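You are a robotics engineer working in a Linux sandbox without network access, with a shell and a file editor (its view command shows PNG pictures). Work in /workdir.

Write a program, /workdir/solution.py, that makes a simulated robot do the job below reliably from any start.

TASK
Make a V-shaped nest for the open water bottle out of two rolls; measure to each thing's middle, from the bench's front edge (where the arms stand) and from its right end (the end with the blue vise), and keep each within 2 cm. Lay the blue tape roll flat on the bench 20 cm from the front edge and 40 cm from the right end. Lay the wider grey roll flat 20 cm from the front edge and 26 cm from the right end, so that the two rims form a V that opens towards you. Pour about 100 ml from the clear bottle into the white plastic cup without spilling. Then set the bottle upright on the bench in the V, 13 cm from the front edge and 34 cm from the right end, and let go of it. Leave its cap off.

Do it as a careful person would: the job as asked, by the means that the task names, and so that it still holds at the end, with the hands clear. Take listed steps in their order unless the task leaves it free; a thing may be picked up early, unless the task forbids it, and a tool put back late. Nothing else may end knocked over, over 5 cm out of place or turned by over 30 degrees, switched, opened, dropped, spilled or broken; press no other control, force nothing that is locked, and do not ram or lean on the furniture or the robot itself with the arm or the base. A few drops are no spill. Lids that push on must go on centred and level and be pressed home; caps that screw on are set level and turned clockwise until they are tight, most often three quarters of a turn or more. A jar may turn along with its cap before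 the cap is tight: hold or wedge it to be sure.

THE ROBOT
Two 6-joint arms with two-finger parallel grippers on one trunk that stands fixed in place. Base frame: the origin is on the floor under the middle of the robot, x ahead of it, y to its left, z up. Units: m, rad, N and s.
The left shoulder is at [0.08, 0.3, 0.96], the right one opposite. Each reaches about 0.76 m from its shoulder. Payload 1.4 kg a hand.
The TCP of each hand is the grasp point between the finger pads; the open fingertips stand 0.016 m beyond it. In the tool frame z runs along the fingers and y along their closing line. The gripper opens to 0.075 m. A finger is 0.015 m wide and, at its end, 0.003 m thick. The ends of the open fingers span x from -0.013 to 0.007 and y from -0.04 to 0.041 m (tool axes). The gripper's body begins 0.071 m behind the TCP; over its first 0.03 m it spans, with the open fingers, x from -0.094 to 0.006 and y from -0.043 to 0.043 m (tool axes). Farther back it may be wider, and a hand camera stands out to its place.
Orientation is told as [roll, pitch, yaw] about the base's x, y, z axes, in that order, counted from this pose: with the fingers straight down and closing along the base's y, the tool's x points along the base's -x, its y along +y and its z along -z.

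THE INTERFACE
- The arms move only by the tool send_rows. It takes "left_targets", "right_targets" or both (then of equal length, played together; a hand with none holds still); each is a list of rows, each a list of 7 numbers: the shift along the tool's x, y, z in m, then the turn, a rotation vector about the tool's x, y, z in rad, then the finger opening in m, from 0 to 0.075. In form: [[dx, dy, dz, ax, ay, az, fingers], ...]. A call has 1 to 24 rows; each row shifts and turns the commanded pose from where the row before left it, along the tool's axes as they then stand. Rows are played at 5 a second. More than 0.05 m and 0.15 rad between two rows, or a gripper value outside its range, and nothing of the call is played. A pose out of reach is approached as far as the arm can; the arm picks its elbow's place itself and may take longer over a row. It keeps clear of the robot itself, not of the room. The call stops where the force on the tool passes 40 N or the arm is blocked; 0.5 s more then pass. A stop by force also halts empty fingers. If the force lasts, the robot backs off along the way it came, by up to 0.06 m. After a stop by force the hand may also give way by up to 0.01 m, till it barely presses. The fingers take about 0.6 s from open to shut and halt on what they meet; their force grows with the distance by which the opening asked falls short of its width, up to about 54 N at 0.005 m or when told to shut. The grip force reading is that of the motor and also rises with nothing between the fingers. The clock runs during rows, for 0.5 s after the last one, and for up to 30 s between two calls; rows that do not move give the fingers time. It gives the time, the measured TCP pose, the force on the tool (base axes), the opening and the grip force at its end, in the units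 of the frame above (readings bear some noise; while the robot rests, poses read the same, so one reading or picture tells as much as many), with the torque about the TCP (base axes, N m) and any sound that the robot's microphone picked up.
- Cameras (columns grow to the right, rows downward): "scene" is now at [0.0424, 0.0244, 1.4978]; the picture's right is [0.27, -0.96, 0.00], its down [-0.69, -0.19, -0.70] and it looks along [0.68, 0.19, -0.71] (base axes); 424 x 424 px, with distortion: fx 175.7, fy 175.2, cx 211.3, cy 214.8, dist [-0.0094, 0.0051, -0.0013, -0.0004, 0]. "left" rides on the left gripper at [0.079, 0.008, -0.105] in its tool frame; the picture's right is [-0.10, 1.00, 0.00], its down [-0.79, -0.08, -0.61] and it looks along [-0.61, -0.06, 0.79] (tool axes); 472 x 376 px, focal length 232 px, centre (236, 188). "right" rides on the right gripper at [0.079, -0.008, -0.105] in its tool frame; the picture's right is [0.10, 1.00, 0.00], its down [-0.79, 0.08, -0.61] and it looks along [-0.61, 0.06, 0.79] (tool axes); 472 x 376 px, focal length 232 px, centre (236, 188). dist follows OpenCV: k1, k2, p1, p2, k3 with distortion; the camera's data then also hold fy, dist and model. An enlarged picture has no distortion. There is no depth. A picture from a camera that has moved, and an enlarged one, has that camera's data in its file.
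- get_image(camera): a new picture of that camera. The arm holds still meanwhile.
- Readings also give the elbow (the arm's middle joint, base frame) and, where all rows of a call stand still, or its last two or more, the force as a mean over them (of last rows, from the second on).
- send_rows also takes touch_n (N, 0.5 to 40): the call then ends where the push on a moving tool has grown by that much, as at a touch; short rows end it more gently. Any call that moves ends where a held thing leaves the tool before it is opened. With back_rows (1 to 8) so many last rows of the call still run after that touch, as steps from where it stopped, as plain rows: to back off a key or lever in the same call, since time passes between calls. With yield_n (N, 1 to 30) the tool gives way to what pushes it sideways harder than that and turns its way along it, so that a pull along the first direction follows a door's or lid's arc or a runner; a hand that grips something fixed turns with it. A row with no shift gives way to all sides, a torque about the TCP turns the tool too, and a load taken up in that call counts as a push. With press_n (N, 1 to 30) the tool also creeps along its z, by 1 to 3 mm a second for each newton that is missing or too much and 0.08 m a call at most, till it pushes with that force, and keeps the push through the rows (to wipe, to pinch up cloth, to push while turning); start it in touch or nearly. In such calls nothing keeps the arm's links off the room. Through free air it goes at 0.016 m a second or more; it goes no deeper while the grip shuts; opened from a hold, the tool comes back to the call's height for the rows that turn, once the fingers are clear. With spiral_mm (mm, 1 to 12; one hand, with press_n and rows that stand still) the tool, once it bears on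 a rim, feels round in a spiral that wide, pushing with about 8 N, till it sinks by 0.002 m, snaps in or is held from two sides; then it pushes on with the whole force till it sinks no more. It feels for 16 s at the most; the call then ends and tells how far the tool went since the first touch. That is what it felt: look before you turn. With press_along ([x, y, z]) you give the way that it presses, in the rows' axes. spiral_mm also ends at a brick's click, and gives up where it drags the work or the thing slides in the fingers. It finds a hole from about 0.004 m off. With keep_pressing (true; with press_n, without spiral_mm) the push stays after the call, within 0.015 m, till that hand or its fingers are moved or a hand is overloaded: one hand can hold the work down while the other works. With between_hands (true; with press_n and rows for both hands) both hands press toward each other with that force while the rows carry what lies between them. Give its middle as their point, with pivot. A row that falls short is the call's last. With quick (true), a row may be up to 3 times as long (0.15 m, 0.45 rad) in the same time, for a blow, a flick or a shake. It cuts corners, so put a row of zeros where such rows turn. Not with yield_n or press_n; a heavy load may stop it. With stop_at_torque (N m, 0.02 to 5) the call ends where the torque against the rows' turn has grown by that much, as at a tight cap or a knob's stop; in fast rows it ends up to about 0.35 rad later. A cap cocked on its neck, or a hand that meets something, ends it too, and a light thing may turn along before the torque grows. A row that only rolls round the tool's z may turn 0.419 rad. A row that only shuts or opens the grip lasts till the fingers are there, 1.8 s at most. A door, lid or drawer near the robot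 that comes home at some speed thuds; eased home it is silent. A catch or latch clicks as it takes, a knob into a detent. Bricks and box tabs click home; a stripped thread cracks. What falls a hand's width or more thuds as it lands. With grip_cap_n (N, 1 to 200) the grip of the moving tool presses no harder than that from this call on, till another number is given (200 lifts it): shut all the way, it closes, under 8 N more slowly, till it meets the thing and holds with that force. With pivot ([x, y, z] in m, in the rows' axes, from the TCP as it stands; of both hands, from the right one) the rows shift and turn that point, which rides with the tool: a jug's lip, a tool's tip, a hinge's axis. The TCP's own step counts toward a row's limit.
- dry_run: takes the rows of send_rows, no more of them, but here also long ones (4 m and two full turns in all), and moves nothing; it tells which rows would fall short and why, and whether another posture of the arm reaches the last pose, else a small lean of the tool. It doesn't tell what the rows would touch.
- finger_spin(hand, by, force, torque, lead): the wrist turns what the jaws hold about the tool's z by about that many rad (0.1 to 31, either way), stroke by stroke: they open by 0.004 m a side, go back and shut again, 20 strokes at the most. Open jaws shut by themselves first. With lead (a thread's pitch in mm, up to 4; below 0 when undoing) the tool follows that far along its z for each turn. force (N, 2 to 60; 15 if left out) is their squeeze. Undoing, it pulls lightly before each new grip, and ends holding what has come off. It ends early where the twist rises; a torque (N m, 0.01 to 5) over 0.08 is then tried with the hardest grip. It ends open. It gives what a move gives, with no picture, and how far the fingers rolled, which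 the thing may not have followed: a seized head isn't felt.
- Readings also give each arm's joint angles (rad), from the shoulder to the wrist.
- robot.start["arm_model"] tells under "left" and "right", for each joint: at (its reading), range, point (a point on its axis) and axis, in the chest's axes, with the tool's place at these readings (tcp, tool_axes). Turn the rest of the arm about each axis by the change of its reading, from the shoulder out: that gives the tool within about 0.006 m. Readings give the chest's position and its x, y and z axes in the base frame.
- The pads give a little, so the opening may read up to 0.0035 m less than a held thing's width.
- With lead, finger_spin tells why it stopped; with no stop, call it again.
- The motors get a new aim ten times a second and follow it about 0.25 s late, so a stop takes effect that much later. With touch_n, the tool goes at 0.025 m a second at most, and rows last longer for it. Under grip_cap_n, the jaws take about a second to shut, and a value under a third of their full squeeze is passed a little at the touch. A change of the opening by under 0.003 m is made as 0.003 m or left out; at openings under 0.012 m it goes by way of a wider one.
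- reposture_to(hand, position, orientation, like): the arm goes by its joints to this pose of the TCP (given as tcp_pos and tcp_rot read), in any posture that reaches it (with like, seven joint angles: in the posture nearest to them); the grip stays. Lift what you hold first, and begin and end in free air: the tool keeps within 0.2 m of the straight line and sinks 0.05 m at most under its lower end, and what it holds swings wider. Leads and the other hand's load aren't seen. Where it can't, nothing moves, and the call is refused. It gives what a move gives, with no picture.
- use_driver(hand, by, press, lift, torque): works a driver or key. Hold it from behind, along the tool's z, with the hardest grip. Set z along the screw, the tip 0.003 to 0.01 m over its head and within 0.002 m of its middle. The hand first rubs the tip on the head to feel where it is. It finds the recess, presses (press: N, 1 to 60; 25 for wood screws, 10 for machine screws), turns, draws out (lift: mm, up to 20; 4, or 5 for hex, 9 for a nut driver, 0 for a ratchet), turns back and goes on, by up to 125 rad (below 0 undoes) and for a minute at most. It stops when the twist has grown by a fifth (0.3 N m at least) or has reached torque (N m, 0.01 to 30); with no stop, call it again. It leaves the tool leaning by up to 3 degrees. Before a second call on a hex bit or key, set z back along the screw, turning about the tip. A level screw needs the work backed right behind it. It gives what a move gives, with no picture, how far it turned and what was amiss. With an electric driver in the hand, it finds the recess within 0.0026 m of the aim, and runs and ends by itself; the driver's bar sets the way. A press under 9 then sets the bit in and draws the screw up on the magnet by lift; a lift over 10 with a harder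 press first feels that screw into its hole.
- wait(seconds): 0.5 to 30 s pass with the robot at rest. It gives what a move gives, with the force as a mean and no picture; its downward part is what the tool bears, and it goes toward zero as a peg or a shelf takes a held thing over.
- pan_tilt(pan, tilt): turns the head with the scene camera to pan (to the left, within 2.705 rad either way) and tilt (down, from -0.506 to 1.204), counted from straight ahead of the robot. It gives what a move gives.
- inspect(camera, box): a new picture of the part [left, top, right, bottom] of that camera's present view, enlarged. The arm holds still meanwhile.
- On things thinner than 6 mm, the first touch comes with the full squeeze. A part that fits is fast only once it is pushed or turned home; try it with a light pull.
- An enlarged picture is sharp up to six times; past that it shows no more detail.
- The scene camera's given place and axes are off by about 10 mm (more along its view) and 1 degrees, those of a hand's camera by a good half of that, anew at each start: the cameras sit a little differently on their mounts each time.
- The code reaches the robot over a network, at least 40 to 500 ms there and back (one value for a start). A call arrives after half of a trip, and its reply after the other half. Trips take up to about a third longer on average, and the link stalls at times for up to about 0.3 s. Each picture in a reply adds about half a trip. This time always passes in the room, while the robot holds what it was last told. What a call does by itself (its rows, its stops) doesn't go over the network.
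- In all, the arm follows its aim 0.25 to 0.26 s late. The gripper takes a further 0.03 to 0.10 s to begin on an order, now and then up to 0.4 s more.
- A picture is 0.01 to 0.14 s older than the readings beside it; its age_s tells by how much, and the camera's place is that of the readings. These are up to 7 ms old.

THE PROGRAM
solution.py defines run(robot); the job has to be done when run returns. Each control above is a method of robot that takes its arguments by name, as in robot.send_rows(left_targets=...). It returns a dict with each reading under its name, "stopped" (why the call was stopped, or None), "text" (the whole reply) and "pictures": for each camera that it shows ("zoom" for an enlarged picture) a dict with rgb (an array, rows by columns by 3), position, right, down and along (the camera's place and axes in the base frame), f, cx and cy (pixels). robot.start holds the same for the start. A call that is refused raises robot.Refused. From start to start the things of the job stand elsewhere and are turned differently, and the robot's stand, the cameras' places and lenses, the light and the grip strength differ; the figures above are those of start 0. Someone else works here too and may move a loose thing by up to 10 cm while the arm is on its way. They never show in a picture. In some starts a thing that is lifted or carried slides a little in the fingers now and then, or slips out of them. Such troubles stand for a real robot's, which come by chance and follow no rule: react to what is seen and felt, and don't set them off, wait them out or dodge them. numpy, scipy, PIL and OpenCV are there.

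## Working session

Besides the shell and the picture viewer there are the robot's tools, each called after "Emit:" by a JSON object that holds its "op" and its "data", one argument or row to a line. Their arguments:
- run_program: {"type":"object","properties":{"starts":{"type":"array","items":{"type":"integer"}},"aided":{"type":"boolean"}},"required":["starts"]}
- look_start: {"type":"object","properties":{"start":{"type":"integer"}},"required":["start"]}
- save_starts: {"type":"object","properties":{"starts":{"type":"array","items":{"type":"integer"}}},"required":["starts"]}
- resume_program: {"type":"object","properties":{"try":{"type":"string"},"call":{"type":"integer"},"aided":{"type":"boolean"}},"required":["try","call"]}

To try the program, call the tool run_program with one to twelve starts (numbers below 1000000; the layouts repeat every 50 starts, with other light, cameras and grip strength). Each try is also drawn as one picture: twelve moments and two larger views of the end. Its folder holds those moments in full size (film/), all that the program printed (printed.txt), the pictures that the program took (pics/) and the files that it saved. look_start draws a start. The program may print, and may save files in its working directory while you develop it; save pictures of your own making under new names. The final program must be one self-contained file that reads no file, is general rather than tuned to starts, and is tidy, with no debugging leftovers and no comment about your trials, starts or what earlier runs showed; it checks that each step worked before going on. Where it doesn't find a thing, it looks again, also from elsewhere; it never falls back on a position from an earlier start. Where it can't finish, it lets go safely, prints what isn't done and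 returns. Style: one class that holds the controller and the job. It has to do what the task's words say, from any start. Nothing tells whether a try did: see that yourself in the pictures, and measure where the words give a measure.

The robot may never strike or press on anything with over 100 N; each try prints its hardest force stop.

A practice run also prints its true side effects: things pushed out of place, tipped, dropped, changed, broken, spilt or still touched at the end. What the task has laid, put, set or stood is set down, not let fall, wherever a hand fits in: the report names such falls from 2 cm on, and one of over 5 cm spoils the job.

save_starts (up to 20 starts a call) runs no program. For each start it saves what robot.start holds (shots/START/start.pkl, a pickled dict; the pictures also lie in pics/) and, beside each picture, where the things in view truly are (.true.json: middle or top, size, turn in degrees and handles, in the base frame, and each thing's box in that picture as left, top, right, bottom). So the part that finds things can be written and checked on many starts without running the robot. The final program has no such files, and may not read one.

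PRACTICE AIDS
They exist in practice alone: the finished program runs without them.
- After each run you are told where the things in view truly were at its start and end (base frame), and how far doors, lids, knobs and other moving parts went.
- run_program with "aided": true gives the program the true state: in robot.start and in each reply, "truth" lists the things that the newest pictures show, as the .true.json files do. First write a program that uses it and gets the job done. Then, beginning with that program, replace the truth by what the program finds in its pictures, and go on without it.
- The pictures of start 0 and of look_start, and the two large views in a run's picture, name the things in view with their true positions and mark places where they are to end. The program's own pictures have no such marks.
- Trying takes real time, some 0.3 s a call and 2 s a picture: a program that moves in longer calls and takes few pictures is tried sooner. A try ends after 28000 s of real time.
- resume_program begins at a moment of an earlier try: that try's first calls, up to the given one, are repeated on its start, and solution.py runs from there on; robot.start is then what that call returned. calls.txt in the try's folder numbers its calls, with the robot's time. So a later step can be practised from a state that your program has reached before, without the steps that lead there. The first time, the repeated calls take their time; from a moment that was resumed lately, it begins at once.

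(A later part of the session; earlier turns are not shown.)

View /workdir/pics/m1.png

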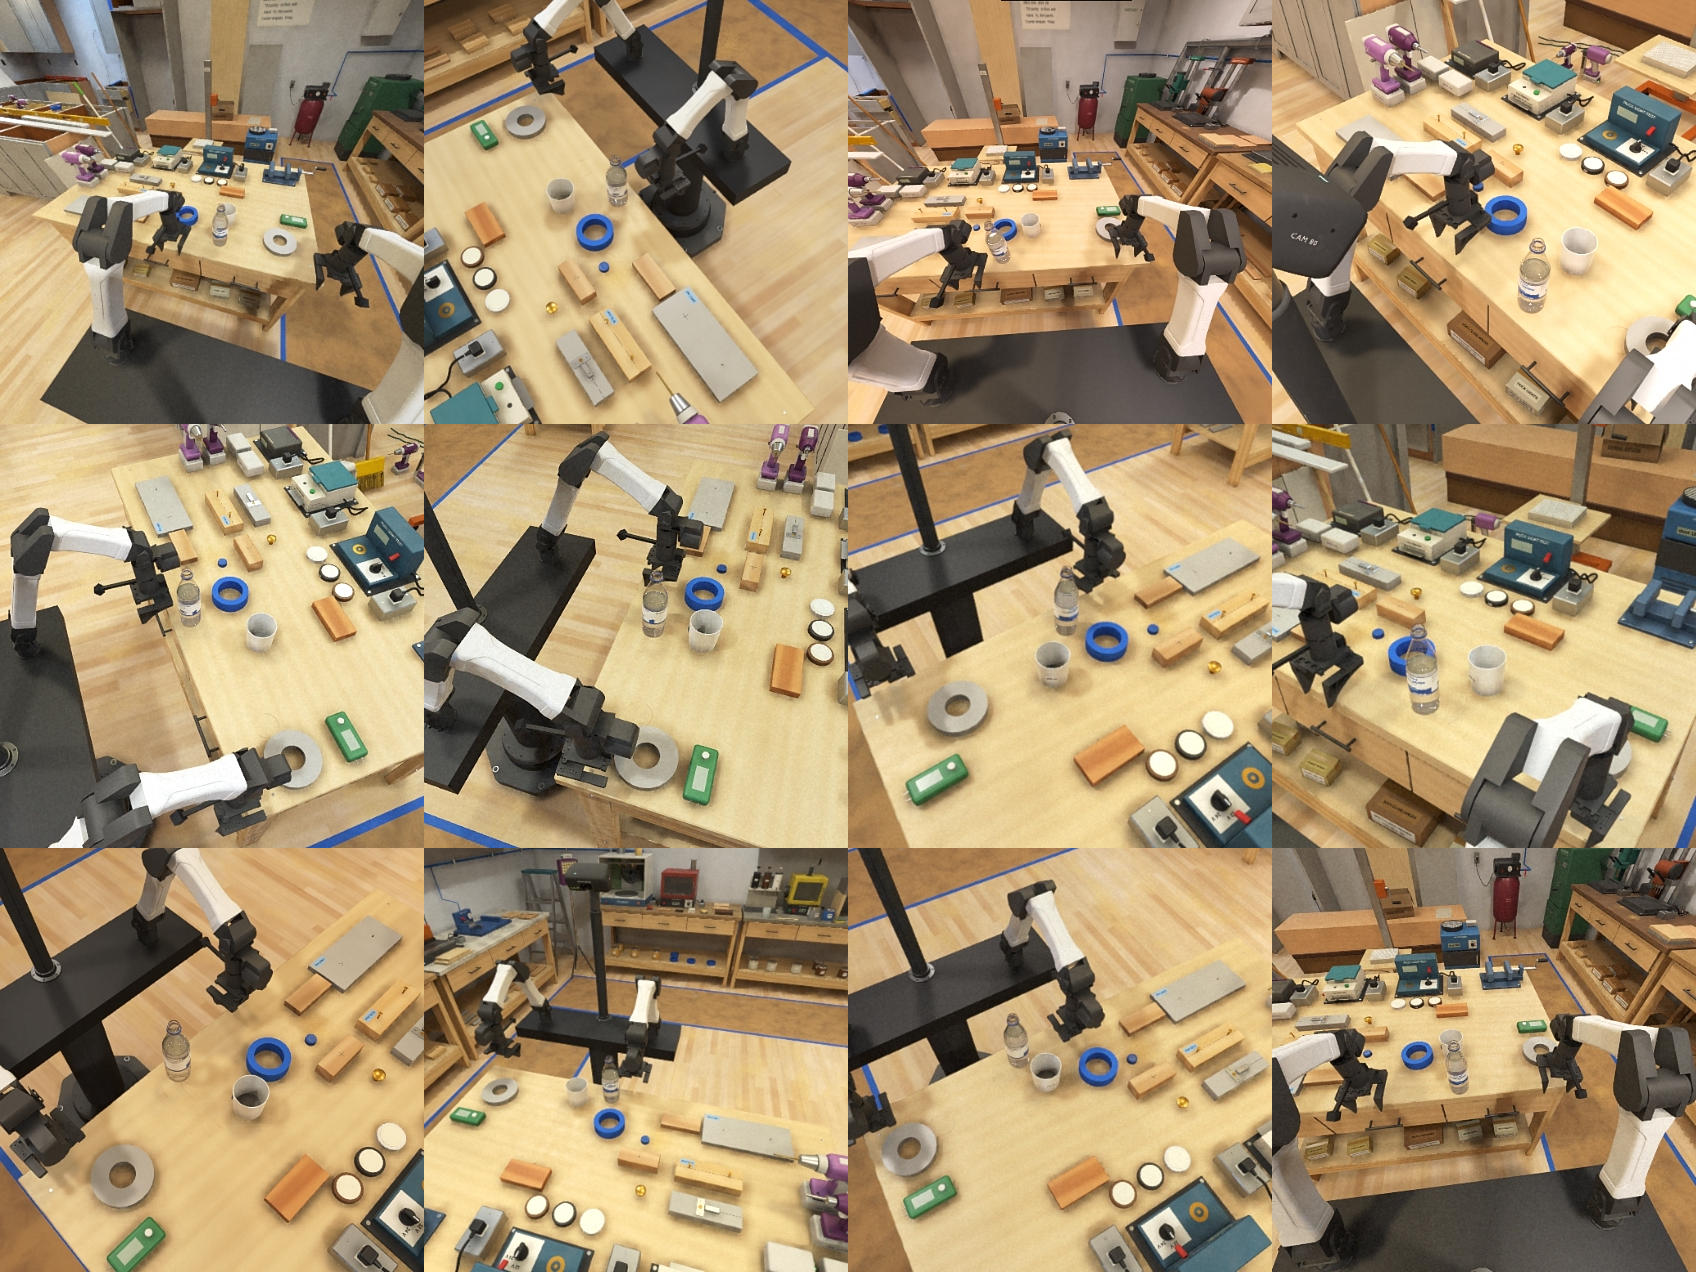

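View /workdir/pics/z0.png

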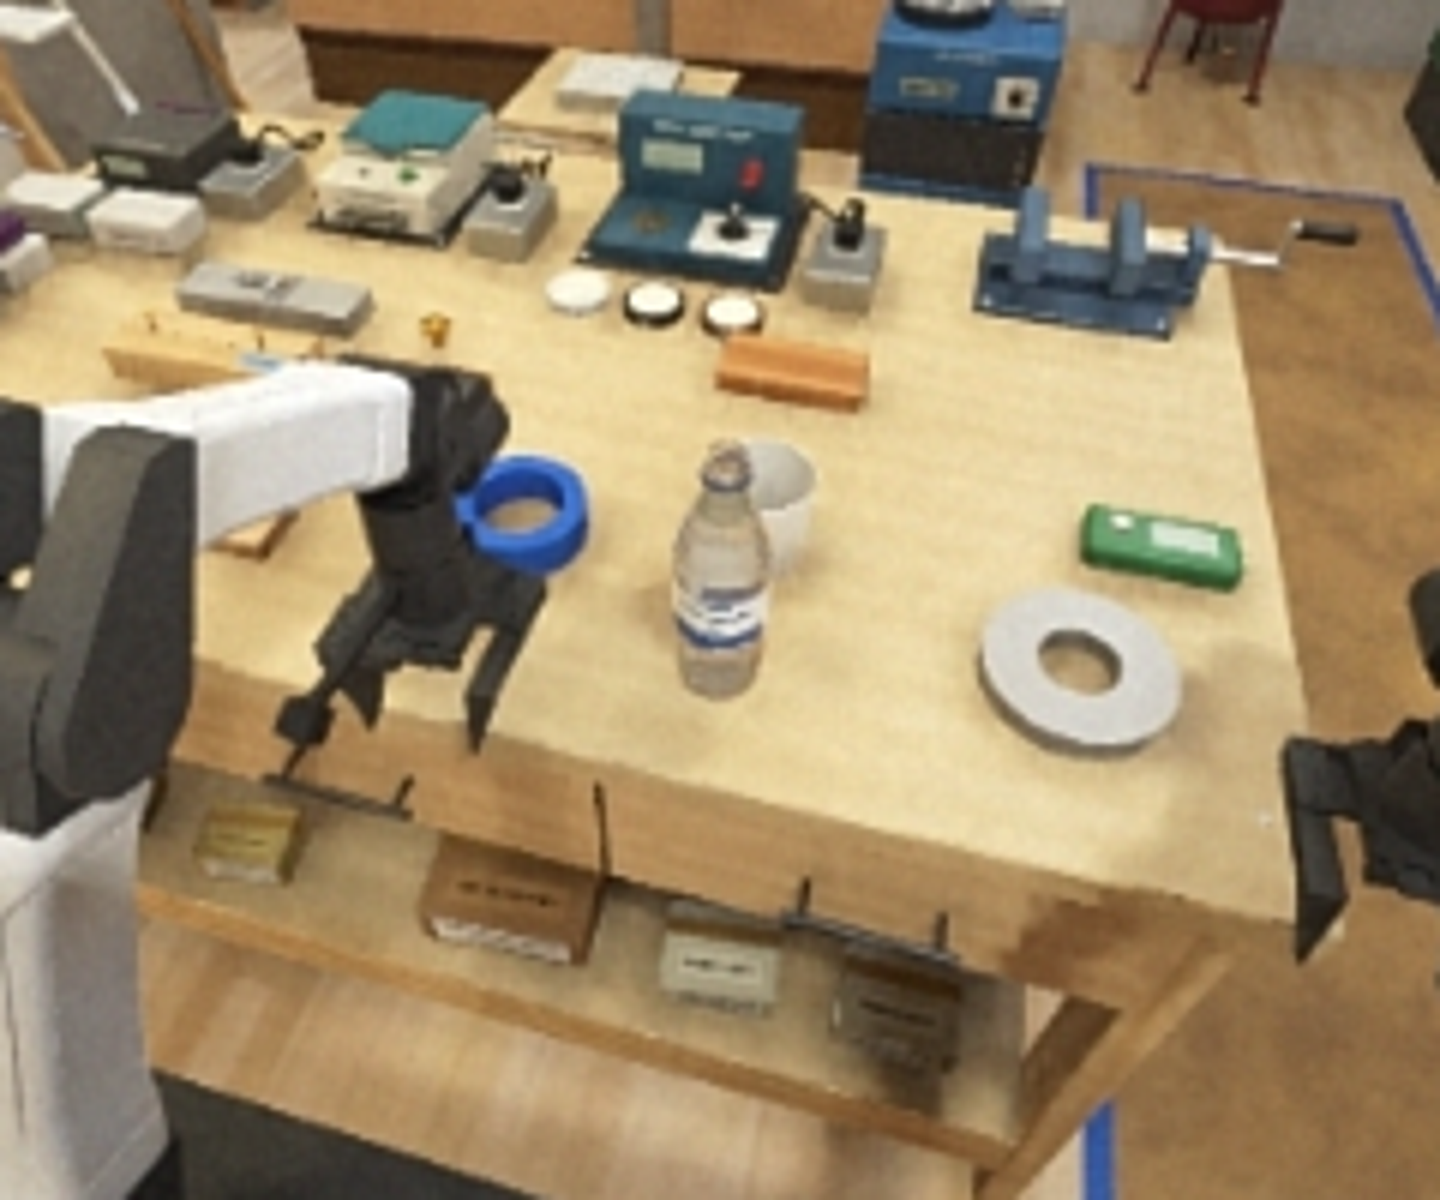

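```bash
cd /workdir; python3 -c "
from PIL import Image, ImageDraw
for k,r in enumerate([range(12,32),range(32,50)]):
    ims=[Image.open(f'shots/{s}/pics/000_scene.png') for s in r]
    W=Image.new('RGB',(424*5,424*4))
    for i,m in enumerate(ims):
        ImageDraw.Draw(m).text((5,5),str(r[i]),fill=(255,0,0),font_size=22)
        W.paste(m,((i%5)*424,(i//5)*424))
    W.save(f'pics/m{k+2}.png')
"
python3 - <<'E'
import json,pickle
for s in range(50):
    d=pickle.load(open(f'/workdir/shots/{s}/start.pkl','rb'))
    p=d['pictures']['scene']
    T={}
    for c in ['scene','left','right']:
        for t in json.load(open(f'/workdir/shots/{s}/pics/000_{c}.true.json'))['things']:
            T[t['name']]=t
    print(s,p['rgb'].shape,p['f'],p.get('model'),p.get('dist'),d['pictures']['left']['f'],d['pictures']['left'].get('dist'), T.get('main bench top',''), T.get('lid',{}).get('centre'), T['water bottle']['size'],T['empty mixing cup']['size'])
E
```

```text
0 (424, 424, 3) 175.7 radial [-0.0094  0.0051 -0.0013 -0.0004  0.    ] 232.0 None  None [0.064, 0.064, 0.213] [0.084, 0.082, 0.085]
1 (424, 424, 3) 509.8 radial [-0.0094  0.0051 -0.0013 -0.0004  0.    ] 232.0 None {'name': 'main bench top', 'top': [0.55, 0.35, 0.86], 'size': [1.2, 0.22], 'yaw': -90.0} [0.65, 0.41, 0.866] [0.064, 0.064, 0.213] [0.084, 0.082, 0.085]
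2 (424, 424, 3) 168.0 radial [-0.0094  0.0051 -0.0013 -0.0004  0.    ] 232.0 None {'name': 'main bench top', 'top': [0.5, 0.3, 0.86], 'size': [1.2, 0.22], 'yaw': -90.0} [0.6, 0.36, 0.866] [0.064, 0.064, 0.213] [0.084, 0.082, 0.085]
3 (424, 424, 3) 485.1 radial [-0.0094  0.0051 -0.0013 -0.0004  0.    ] 232.0 None {'name': 'main bench top', 'top': [0.5, 0.35, 0.86], 'size': [1.2, 0.22], 'yaw': -90.0} [0.6, 0.41, 0.866] [0.064, 0.064, 0.213] [0.084, 0.082, 0.085]
4 (424, 424, 3) 409.5 radial [-0.0094  0.0051 -0.0013 -0.0004  0.    ] 232.0 None {'name': 'main bench top', 'top': [0.6, 0.35, 0.86], 'size': [1.2, 0.22], 'yaw': -90.0} [0.7, 0.41, 0.866] [0.064, 0.064, 0.213] [0.084, 0.082, 0.085]
5 (424, 424, 3) 397.0 radial [-0.0094  0.0051 -0.0013 -0.0004  0.    ] 232.0 None {'name': 'main bench top', 'top': [0.5, 0.35, 0.86], 'size': [1.2, 0.22], 'yaw': -90.0} [0.6, 0.41, 0.866] [0.064, 0.064, 0.213] [0.084, 0.082, 0.085]
6 (424, 424, 3) 413.0 radial [-0.0094  0.0051 -0.0013 -0.0004  0.    ] 232.0 None {'name': 'main bench top', 'top': [0.55, 0.3, 0.86], 'size': [1.2, 0.22], 'yaw': -90.0} [0.65, 0.36, 0.866] [0.064, 0.064, 0.213] [0.084, 0.082, 0.085]
7 (424, 424, 3) 510.3 radial [-0.0094  0.0051 -0.0013 -0.0004  0.    ] 232.0 None {'name': 'main bench top', 'top': [0.55, 0.3, 0.86], 'size': [1.2, 0.22], 'yaw': -90.0} [0.65, 0.36, 0.866] [0.064, 0.064, 0.213] [0.084, 0.082, 0.085]
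8 (424, 424, 3) 444.7 radial [-0.0094  0.0051 -0.0013 -0.0004  0.    ] 232.0 None {'name': 'main bench top', 'top': [0.55, 0.3, 0.86], 'size': [1.2, 0.22], 'yaw': -90.0} [0.65, 0.36, 0.866] [0.064, 0.064, 0.213] [0.084, 0.082, 0.085]
9 (424, 424, 3) 300.9 radial [-0.0094  0.0051 -0.0013 -0.0004  0.    ] 232.0 None {'name': 'main bench top', 'top': [0.6, 0.35, 0.86], 'size': [1.2, 0.22], 'yaw': -90.0} [0.7, 0.41, 0.866] [0.064, 0.064, 0.213] [0.084, 0.082, 0.085]
10 (424, 424, 3) 399.9 radial [-0.0094  0.0051 -0.0013 -0.0004  0.    ] 232.0 None {'name': 'main bench top', 'top': [0.5, 0.35, 0.86], 'size': [1.2, 0.22], 'yaw': -90.0} [0.6, 0.41, 0.866] [0.064, 0.064, 0.213] [0.084, 0.082, 0.085]
11 (424, 424, 3) 222.0 radial [-0.0094  0.0051 -0.0013 -0.0004  0.    ] 232.0 None {'name': 'main bench top', 'top': [0.55, 0.3, 0.86], 'size': [1.2, 0.22], 'yaw': -90.0} [0.65, 0.36, 0.866] [0.064, 0.064, 0.213] [0.084, 0.082, 0.085]
12 (424, 424, 3) 202.0 radial [-0.0094  0.0051 -0.0013 -0.0004  0.    ] 232.0 None {'name': 'main bench top', 'top': [0.6, 0.35, 0.86], 'size': [1.2, 0.22], 'yaw': -90.0} None [0.064, 0.064, 0.213] [0.084, 0.082, 0.085]
13 (424, 424, 3) 372.4 radial [-0.0094  0.0051 -0.0013 -0.0004  0.    ] 232.0 None {'name': 'main bench top', 'top': [0.5, 0.35, 0.86], 'size': [1.2, 0.22], 'yaw': -90.0} [0.6, 0.41, 0.866] [0.064, 0.064, 0.213] [0.084, 0.082, 0.085]
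14 (424, 424, 3) 415.9 radial [-0.0094  0.0051 -0.0013 -0.0004  0.    ] 232.0 None {'name': 'main bench top', 'top': [0.55, 0.3, 0.86], 'size': [1.2, 0.22], 'yaw': -90.0} [0.65, 0.36, 0.866] [0.064, 0.064, 0.213] [0.084, 0.082, 0.085]
15 (424, 424, 3) 411.3 radial [-0.0094  0.0051 -0.0013 -0.0004  0.    ] 232.0 None {'name': 'main bench top', 'top': [0.5, 0.4, 0.86], 'size': [1.2, 0.22], 'yaw': -90.0} [0.6, 0.46, 0.866] [0.064, 0.064, 0.213] [0.084, 0.082, 0.085]
16 (424, 424, 3) 404.6 radial [-0.0094  0.0051 -0.0013 -0.0004  0.    ] 232.0 None {'name': 'main bench top', 'top': [0.5, 0.4, 0.86], 'size': [1.2, 0.22], 'yaw': -90.0} [0.6, 0.46, 0.866] [0.064, 0.064, 0.213] [0.084, 0.082, 0.085]
17 (424, 424, 3) 561.4 radial [-0.0094  0.0051 -0.0013 -0.0004  0.    ] 232.0 None {'name': 'main bench top', 'top': [0.6, 0.35, 0.86], 'size': [1.2, 0.22], 'yaw': -90.0} [0.7, 0.41, 0.866] [0.064, 0.064, 0.213] [0.084, 0.082, 0.085]
18 (424, 424, 3) 561.4 radial [-0.0094  0.0051 -0.0013 -0.0004  0.    ] 232.0 None {'name': 'main bench top', 'top': [0.5, 0.3, 0.86], 'size': [1.2, 0.22], 'yaw': -90.0} [0.6, 0.36, 0.866] [0.064, 0.064, 0.213] [0.084, 0.082, 0.085]
19 (424, 424, 3) 382.2 radial [-0.0094  0.0051 -0.0013 -0.0004  0.    ] 232.0 None {'name': 'main bench top', 'top': [0.5, 0.35, 0.86], 'size': [1.2, 0.22], 'yaw': -90.0} [0.6, 0.41, 0.866] [0.064, 0.064, 0.213] [0.084, 0.082, 0.085]
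20 (424, 424, 3) 443.2 radial [-0.0094  0.0051 -0.0013 -0.0004  0.    ] 232.0 None {'name': 'main bench top', 'top': [0.55, 0.3, 0.86], 'size': [1.2, 0.22], 'yaw': -90.0} [0.65, 0.36, 0.866] [0.064, 0.064, 0.213] [0.084, 0.082, 0.085]
21 (424, 424, 3) 377.5 radial [-0.0094  0.0051 -0.0013 -0.0004  0.    ] 232.0 None {'name': 'main bench top', 'top': [0.55, 0.4, 0.86], 'size': [1.2, 0.22], 'yaw': -90.0} [0.65, 0.46, 0.866] [0.064, 0.064, 0.213] [0.084, 0.082, 0.085]
22 (424, 424, 3) 384.9 radial [-0.0094  0.0051 -0.0013 -0.0004  0.    ] 232.0 None {'name': 'main bench top', 'top': [0.55, 0.4, 0.86], 'size': [1.2, 0.22], 'yaw': -90.0} [0.65, 0.46, 0.866] [0.064, 0.064, 0.213] [0.084, 0.082, 0.085]
23 (424, 424, 3) 561.4 radial [-0.0094  0.0051 -0.0013 -0.0004  0.    ] 232.0 None {'name': 'main bench top', 'top': [0.5, 0.35, 0.86], 'size': [1.2, 0.22], 'yaw': -90.0} [0.6, 0.41, 0.866] [0.064, 0.064, 0.213] [0.084, 0.082, 0.085]
24 (424, 424, 3) 355.4 radial [-0.0094  0.0051 -0.0013 -0.0004  0.    ] 232.0 None {'name': 'main bench top', 'top': [0.6, 0.35, 0.86], 'size': [1.2, 0.22], 'yaw': -90.0} [0.7, 0.41, 0.866] [0.064, 0.064, 0.213] [0.084, 0.082, 0.085]
25 (424, 424, 3) 452.5 radial [-0.0094  0.0051 -0.0013 -0.0004  0.    ] 232.0 None {'name': 'main bench top', 'top': [0.55, 0.35, 0.86], 'size': [1.2, 0.22], 'yaw': -90.0} [0.65, 0.41, 0.866] [0.064, 0.064, 0.213] [0.084, 0.082, 0.085]
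26 (424, 424, 3) 379.0 radial [-0.0094  0.0051 -0.0013 -0.0004  0.    ] 232.0 None {'name': 'main bench top', 'top': [0.55, 0.3, 0.86], 'size': [1.2, 0.22], 'yaw': -90.0} [0.65, 0.36, 0.866] [0.064, 0.064, 0.213] [0.084, 0.082, 0.085]
27 (424, 424, 3) 425.8 radial [-0.0094  0.0051 -0.0013 -0.0004  0.    ] 232.0 None {'name': 'main bench top', 'top': [0.5, 0.35, 0.86], 'size': [1.2, 0.22], 'yaw': -90.0} [0.6, 0.41, 0.866] [0.064, 0.064, 0.213] [0.084, 0.082, 0.085]
28 (424, 424, 3) 467.7 radial [-0.0094  0.0051 -0.0013 -0.0004  0.    ] 232.0 None {'name': 'main bench top', 'top': [0.5, 0.35, 0.86], 'size': [1.2, 0.22], 'yaw': -90.0} [0.6, 0.41, 0.866] [0.064, 0.064, 0.213] [0.084, 0.082, 0.085]
29 (424, 424, 3) 486.8 radial [-0.0094  0.0051 -0.0013 -0.0004  0.    ] 232.0 None {'name': 'main bench top', 'top': [0.6, 0.35, 0.86], 'size': [1.2, 0.22], 'yaw': -90.0} [0.7, 0.41, 0.866] [0.064, 0.064, 0.213] [0.084, 0.082, 0.085]
30 (424, 424, 3) 344.9 radial [-0.0094  0.0051 -0.0013 -0.0004  0.    ] 232.0 None {'name': 'main bench top', 'top': [0.6, 0.35, 0.86], 'size': [1.2, 0.22], 'yaw': -90.0} [0.7, 0.41, 0.866] [0.064, 0.064, 0.213] [0.084, 0.082, 0.085]
31 (424, 424, 3) 561.4 radial [-0.0094  0.0051 -0.0013 -0.0004  0.    ] 232.0 None {'name': 'main bench top', 'top': [0.55, 0.35, 0.86], 'size': [1.2, 0.22], 'yaw': -90.0} [0.65, 0.41, 0.866] [0.064, 0.064, 0.213] [0.084, 0.082, 0.085]
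32 (424, 424, 3) 354.4 radial [-0.0094  0.0051 -0.0013 -0.0004  0.    ] 232.0 None {'name': 'main bench top', 'top': [0.5, 0.35, 0.86], 'size': [1.2, 0.22], 'yaw': -90.0} [0.6, 0.41, 0.866] [0.064, 0.064, 0.213] [0.084, 0.082, 0.085]
33 (424, 424, 3) 203.5 radial [-0.0094  0.0051 -0.0013 -0.0004  0.    ] 232.0 None {'name': 'main bench top', 'top': [0.55, 0.3, 0.86], 'size': [1.2, 0.22], 'yaw': -90.0} [0.65, 0.36, 0.866] [0.064, 0.064, 0.213] [0.084, 0.082, 0.085]
34 (424, 424, 3) 561.4 radial [-0.0094  0.0051 -0.0013 -0.0004  0.    ] 232.0 None {'name': 'main bench top', 'top': [0.5, 0.3, 0.86], 'size': [1.2, 0.22], 'yaw': -90.0} [0.6, 0.36, 0.866] [0.064, 0.064, 0.213] [0.084, 0.082, 0.085]
35 (424, 424, 3) 404.6 radial [-0.0094  0.0051 -0.0013 -0.0004  0.    ] 232.0 None {'name': 'main bench top', 'top': [0.5, 0.3, 0.86], 'size': [1.2, 0.22], 'yaw': -90.0} [0.6, 0.36, 0.866] [0.064, 0.064, 0.213] [0.084, 0.082, 0.085]
36 (424, 424, 3) 452.8 radial [-0.0094  0.0051 -0.0013 -0.0004  0.    ] 232.0 None {'name': 'main bench top', 'top': [0.6, 0.35, 0.86], 'size': [1.2, 0.22], 'yaw': -90.0} [0.7, 0.41, 0.866] [0.064, 0.064, 0.213] [0.084, 0.082, 0.085]
37 (424, 424, 3) 356.1 radial [-0.0094  0.0051 -0.0013 -0.0004  0.    ] 232.0 None {'name': 'main bench top', 'top': [0.55, 0.3, 0.86], 'size': [1.2, 0.22], 'yaw': -90.0} [0.65, 0.36, 0.866] [0.064, 0.064, 0.213] [0.084, 0.082, 0.085]
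38 (424, 424, 3) 415.4 radial [-0.0094  0.0051 -0.0013 -0.0004  0.    ] 232.0 None {'name': 'main bench top', 'top': [0.5, 0.35, 0.86], 'size': [1.2, 0.22], 'yaw': -90.0} [0.6, 0.41, 0.866] [0.064, 0.064, 0.213] [0.084, 0.082, 0.085]
39 (424, 424, 3) 211.3 radial [-0.0094  0.0051 -0.0013 -0.0004  0.    ] 232.0 None {'name': 'main bench top', 'top': [0.5, 0.35, 0.86], 'size': [1.2, 0.22], 'yaw': -90.0} None [0.064, 0.064, 0.213] [0.084, 0.082, 0.085]
40 (424, 424, 3) 301.5 radial [-0.0094  0.0051 -0.0013 -0.0004  0.    ] 232.0 None {'name': 'main bench top', 'top': [0.6, 0.3, 0.86], 'size': [1.2, 0.22], 'yaw': -90.0} [0.7, 0.36, 0.866] [0.064, 0.064, 0.213] [0.084, 0.082, 0.085]
41 (424, 424, 3) 400.6 radial [-0.0094  0.0051 -0.0013 -0.0004  0.    ] 232.0 None {'name': 'main bench top', 'top': [0.55, 0.3, 0.86], 'size': [1.2, 0.22], 'yaw': -90.0} [0.65, 0.36, 0.866] [0.064, 0.064, 0.213] [0.084, 0.082, 0.085]
42 (424, 424, 3) 377.6 radial [-0.0094  0.0051 -0.0013 -0.0004  0.    ] 232.0 None {'name': 'main bench top', 'top': [0.55, 0.3, 0.86], 'size': [1.2, 0.22], 'yaw': -90.0} [0.65, 0.36, 0.866] [0.064, 0.064, 0.213] [0.084, 0.082, 0.085]
43 (424, 424, 3) 436.8 radial [-0.0094  0.0051 -0.0013 -0.0004  0.    ] 232.0 None {'name': 'main bench top', 'top': [0.55, 0.35, 0.86], 'size': [1.2, 0.22], 'yaw': -90.0} [0.65, 0.41, 0.866] [0.064, 0.064, 0.213] [0.084, 0.082, 0.085]
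44 (424, 424, 3) 561.4 radial [-0.0094  0.0051 -0.0013 -0.0004  0.    ] 232.0 None {'name': 'main bench top', 'top': [0.5, 0.35, 0.86], 'size': [1.2, 0.22], 'yaw': -90.0} None [0.064, 0.064, 0.213] [0.084, 0.082, 0.085]
45 (424, 424, 3) 342.1 radial [-0.0094  0.0051 -0.0013 -0.0004  0.    ] 232.0 None {'name': 'main bench top', 'top': [0.55, 0.35, 0.86], 'size': [1.2, 0.22], 'yaw': -90.0} [0.65, 0.41, 0.866] [0.064, 0.064, 0.213] [0.084, 0.082, 0.085]
46 (424, 424, 3) 461.1 radial [-0.0094  0.0051 -0.0013 -0.0004  0.    ] 232.0 None {'name': 'main bench top', 'top': [0.55, 0.35, 0.86], 'size': [1.2, 0.22], 'yaw': -90.0} [0.65, 0.41, 0.866] [0.064, 0.064, 0.213] [0.084, 0.082, 0.085]
47 (424, 424, 3) 366.5 radial [-0.0094  0.0051 -0.0013 -0.0004  0.    ] 232.0 None {'name': 'main bench top', 'top': [0.5, 0.35, 0.86], 'size': [1.2, 0.22], 'yaw': -90.0} [0.6, 0.41, 0.866] [0.064, 0.064, 0.213] [0.084, 0.082, 0.085]
48 (424, 424, 3) 480.4 radial [-0.0094  0.0051 -0.0013 -0.0004  0.    ] 232.0 None {'name': 'main bench top', 'top': [0.55, 0.35, 0.86], 'size': [1.2, 0.22], 'yaw': -90.0} [0.65, 0.41, 0.866] [0.064, 0.064, 0.213] [0.084, 0.082, 0.085]
49 (424, 424, 3) 382.7 radial [-0.0094  0.0051 -0.0013 -0.0004  0.    ] 232.0 None {'name': 'main bench top', 'top': [0.6, 0.35, 0.86], 'size': [1.2, 0.22], 'yaw': -90.0} [0.7, 0.41, 0.866] [0.064, 0.064, 0.213] [0.084, 0.082, 0.085]
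```

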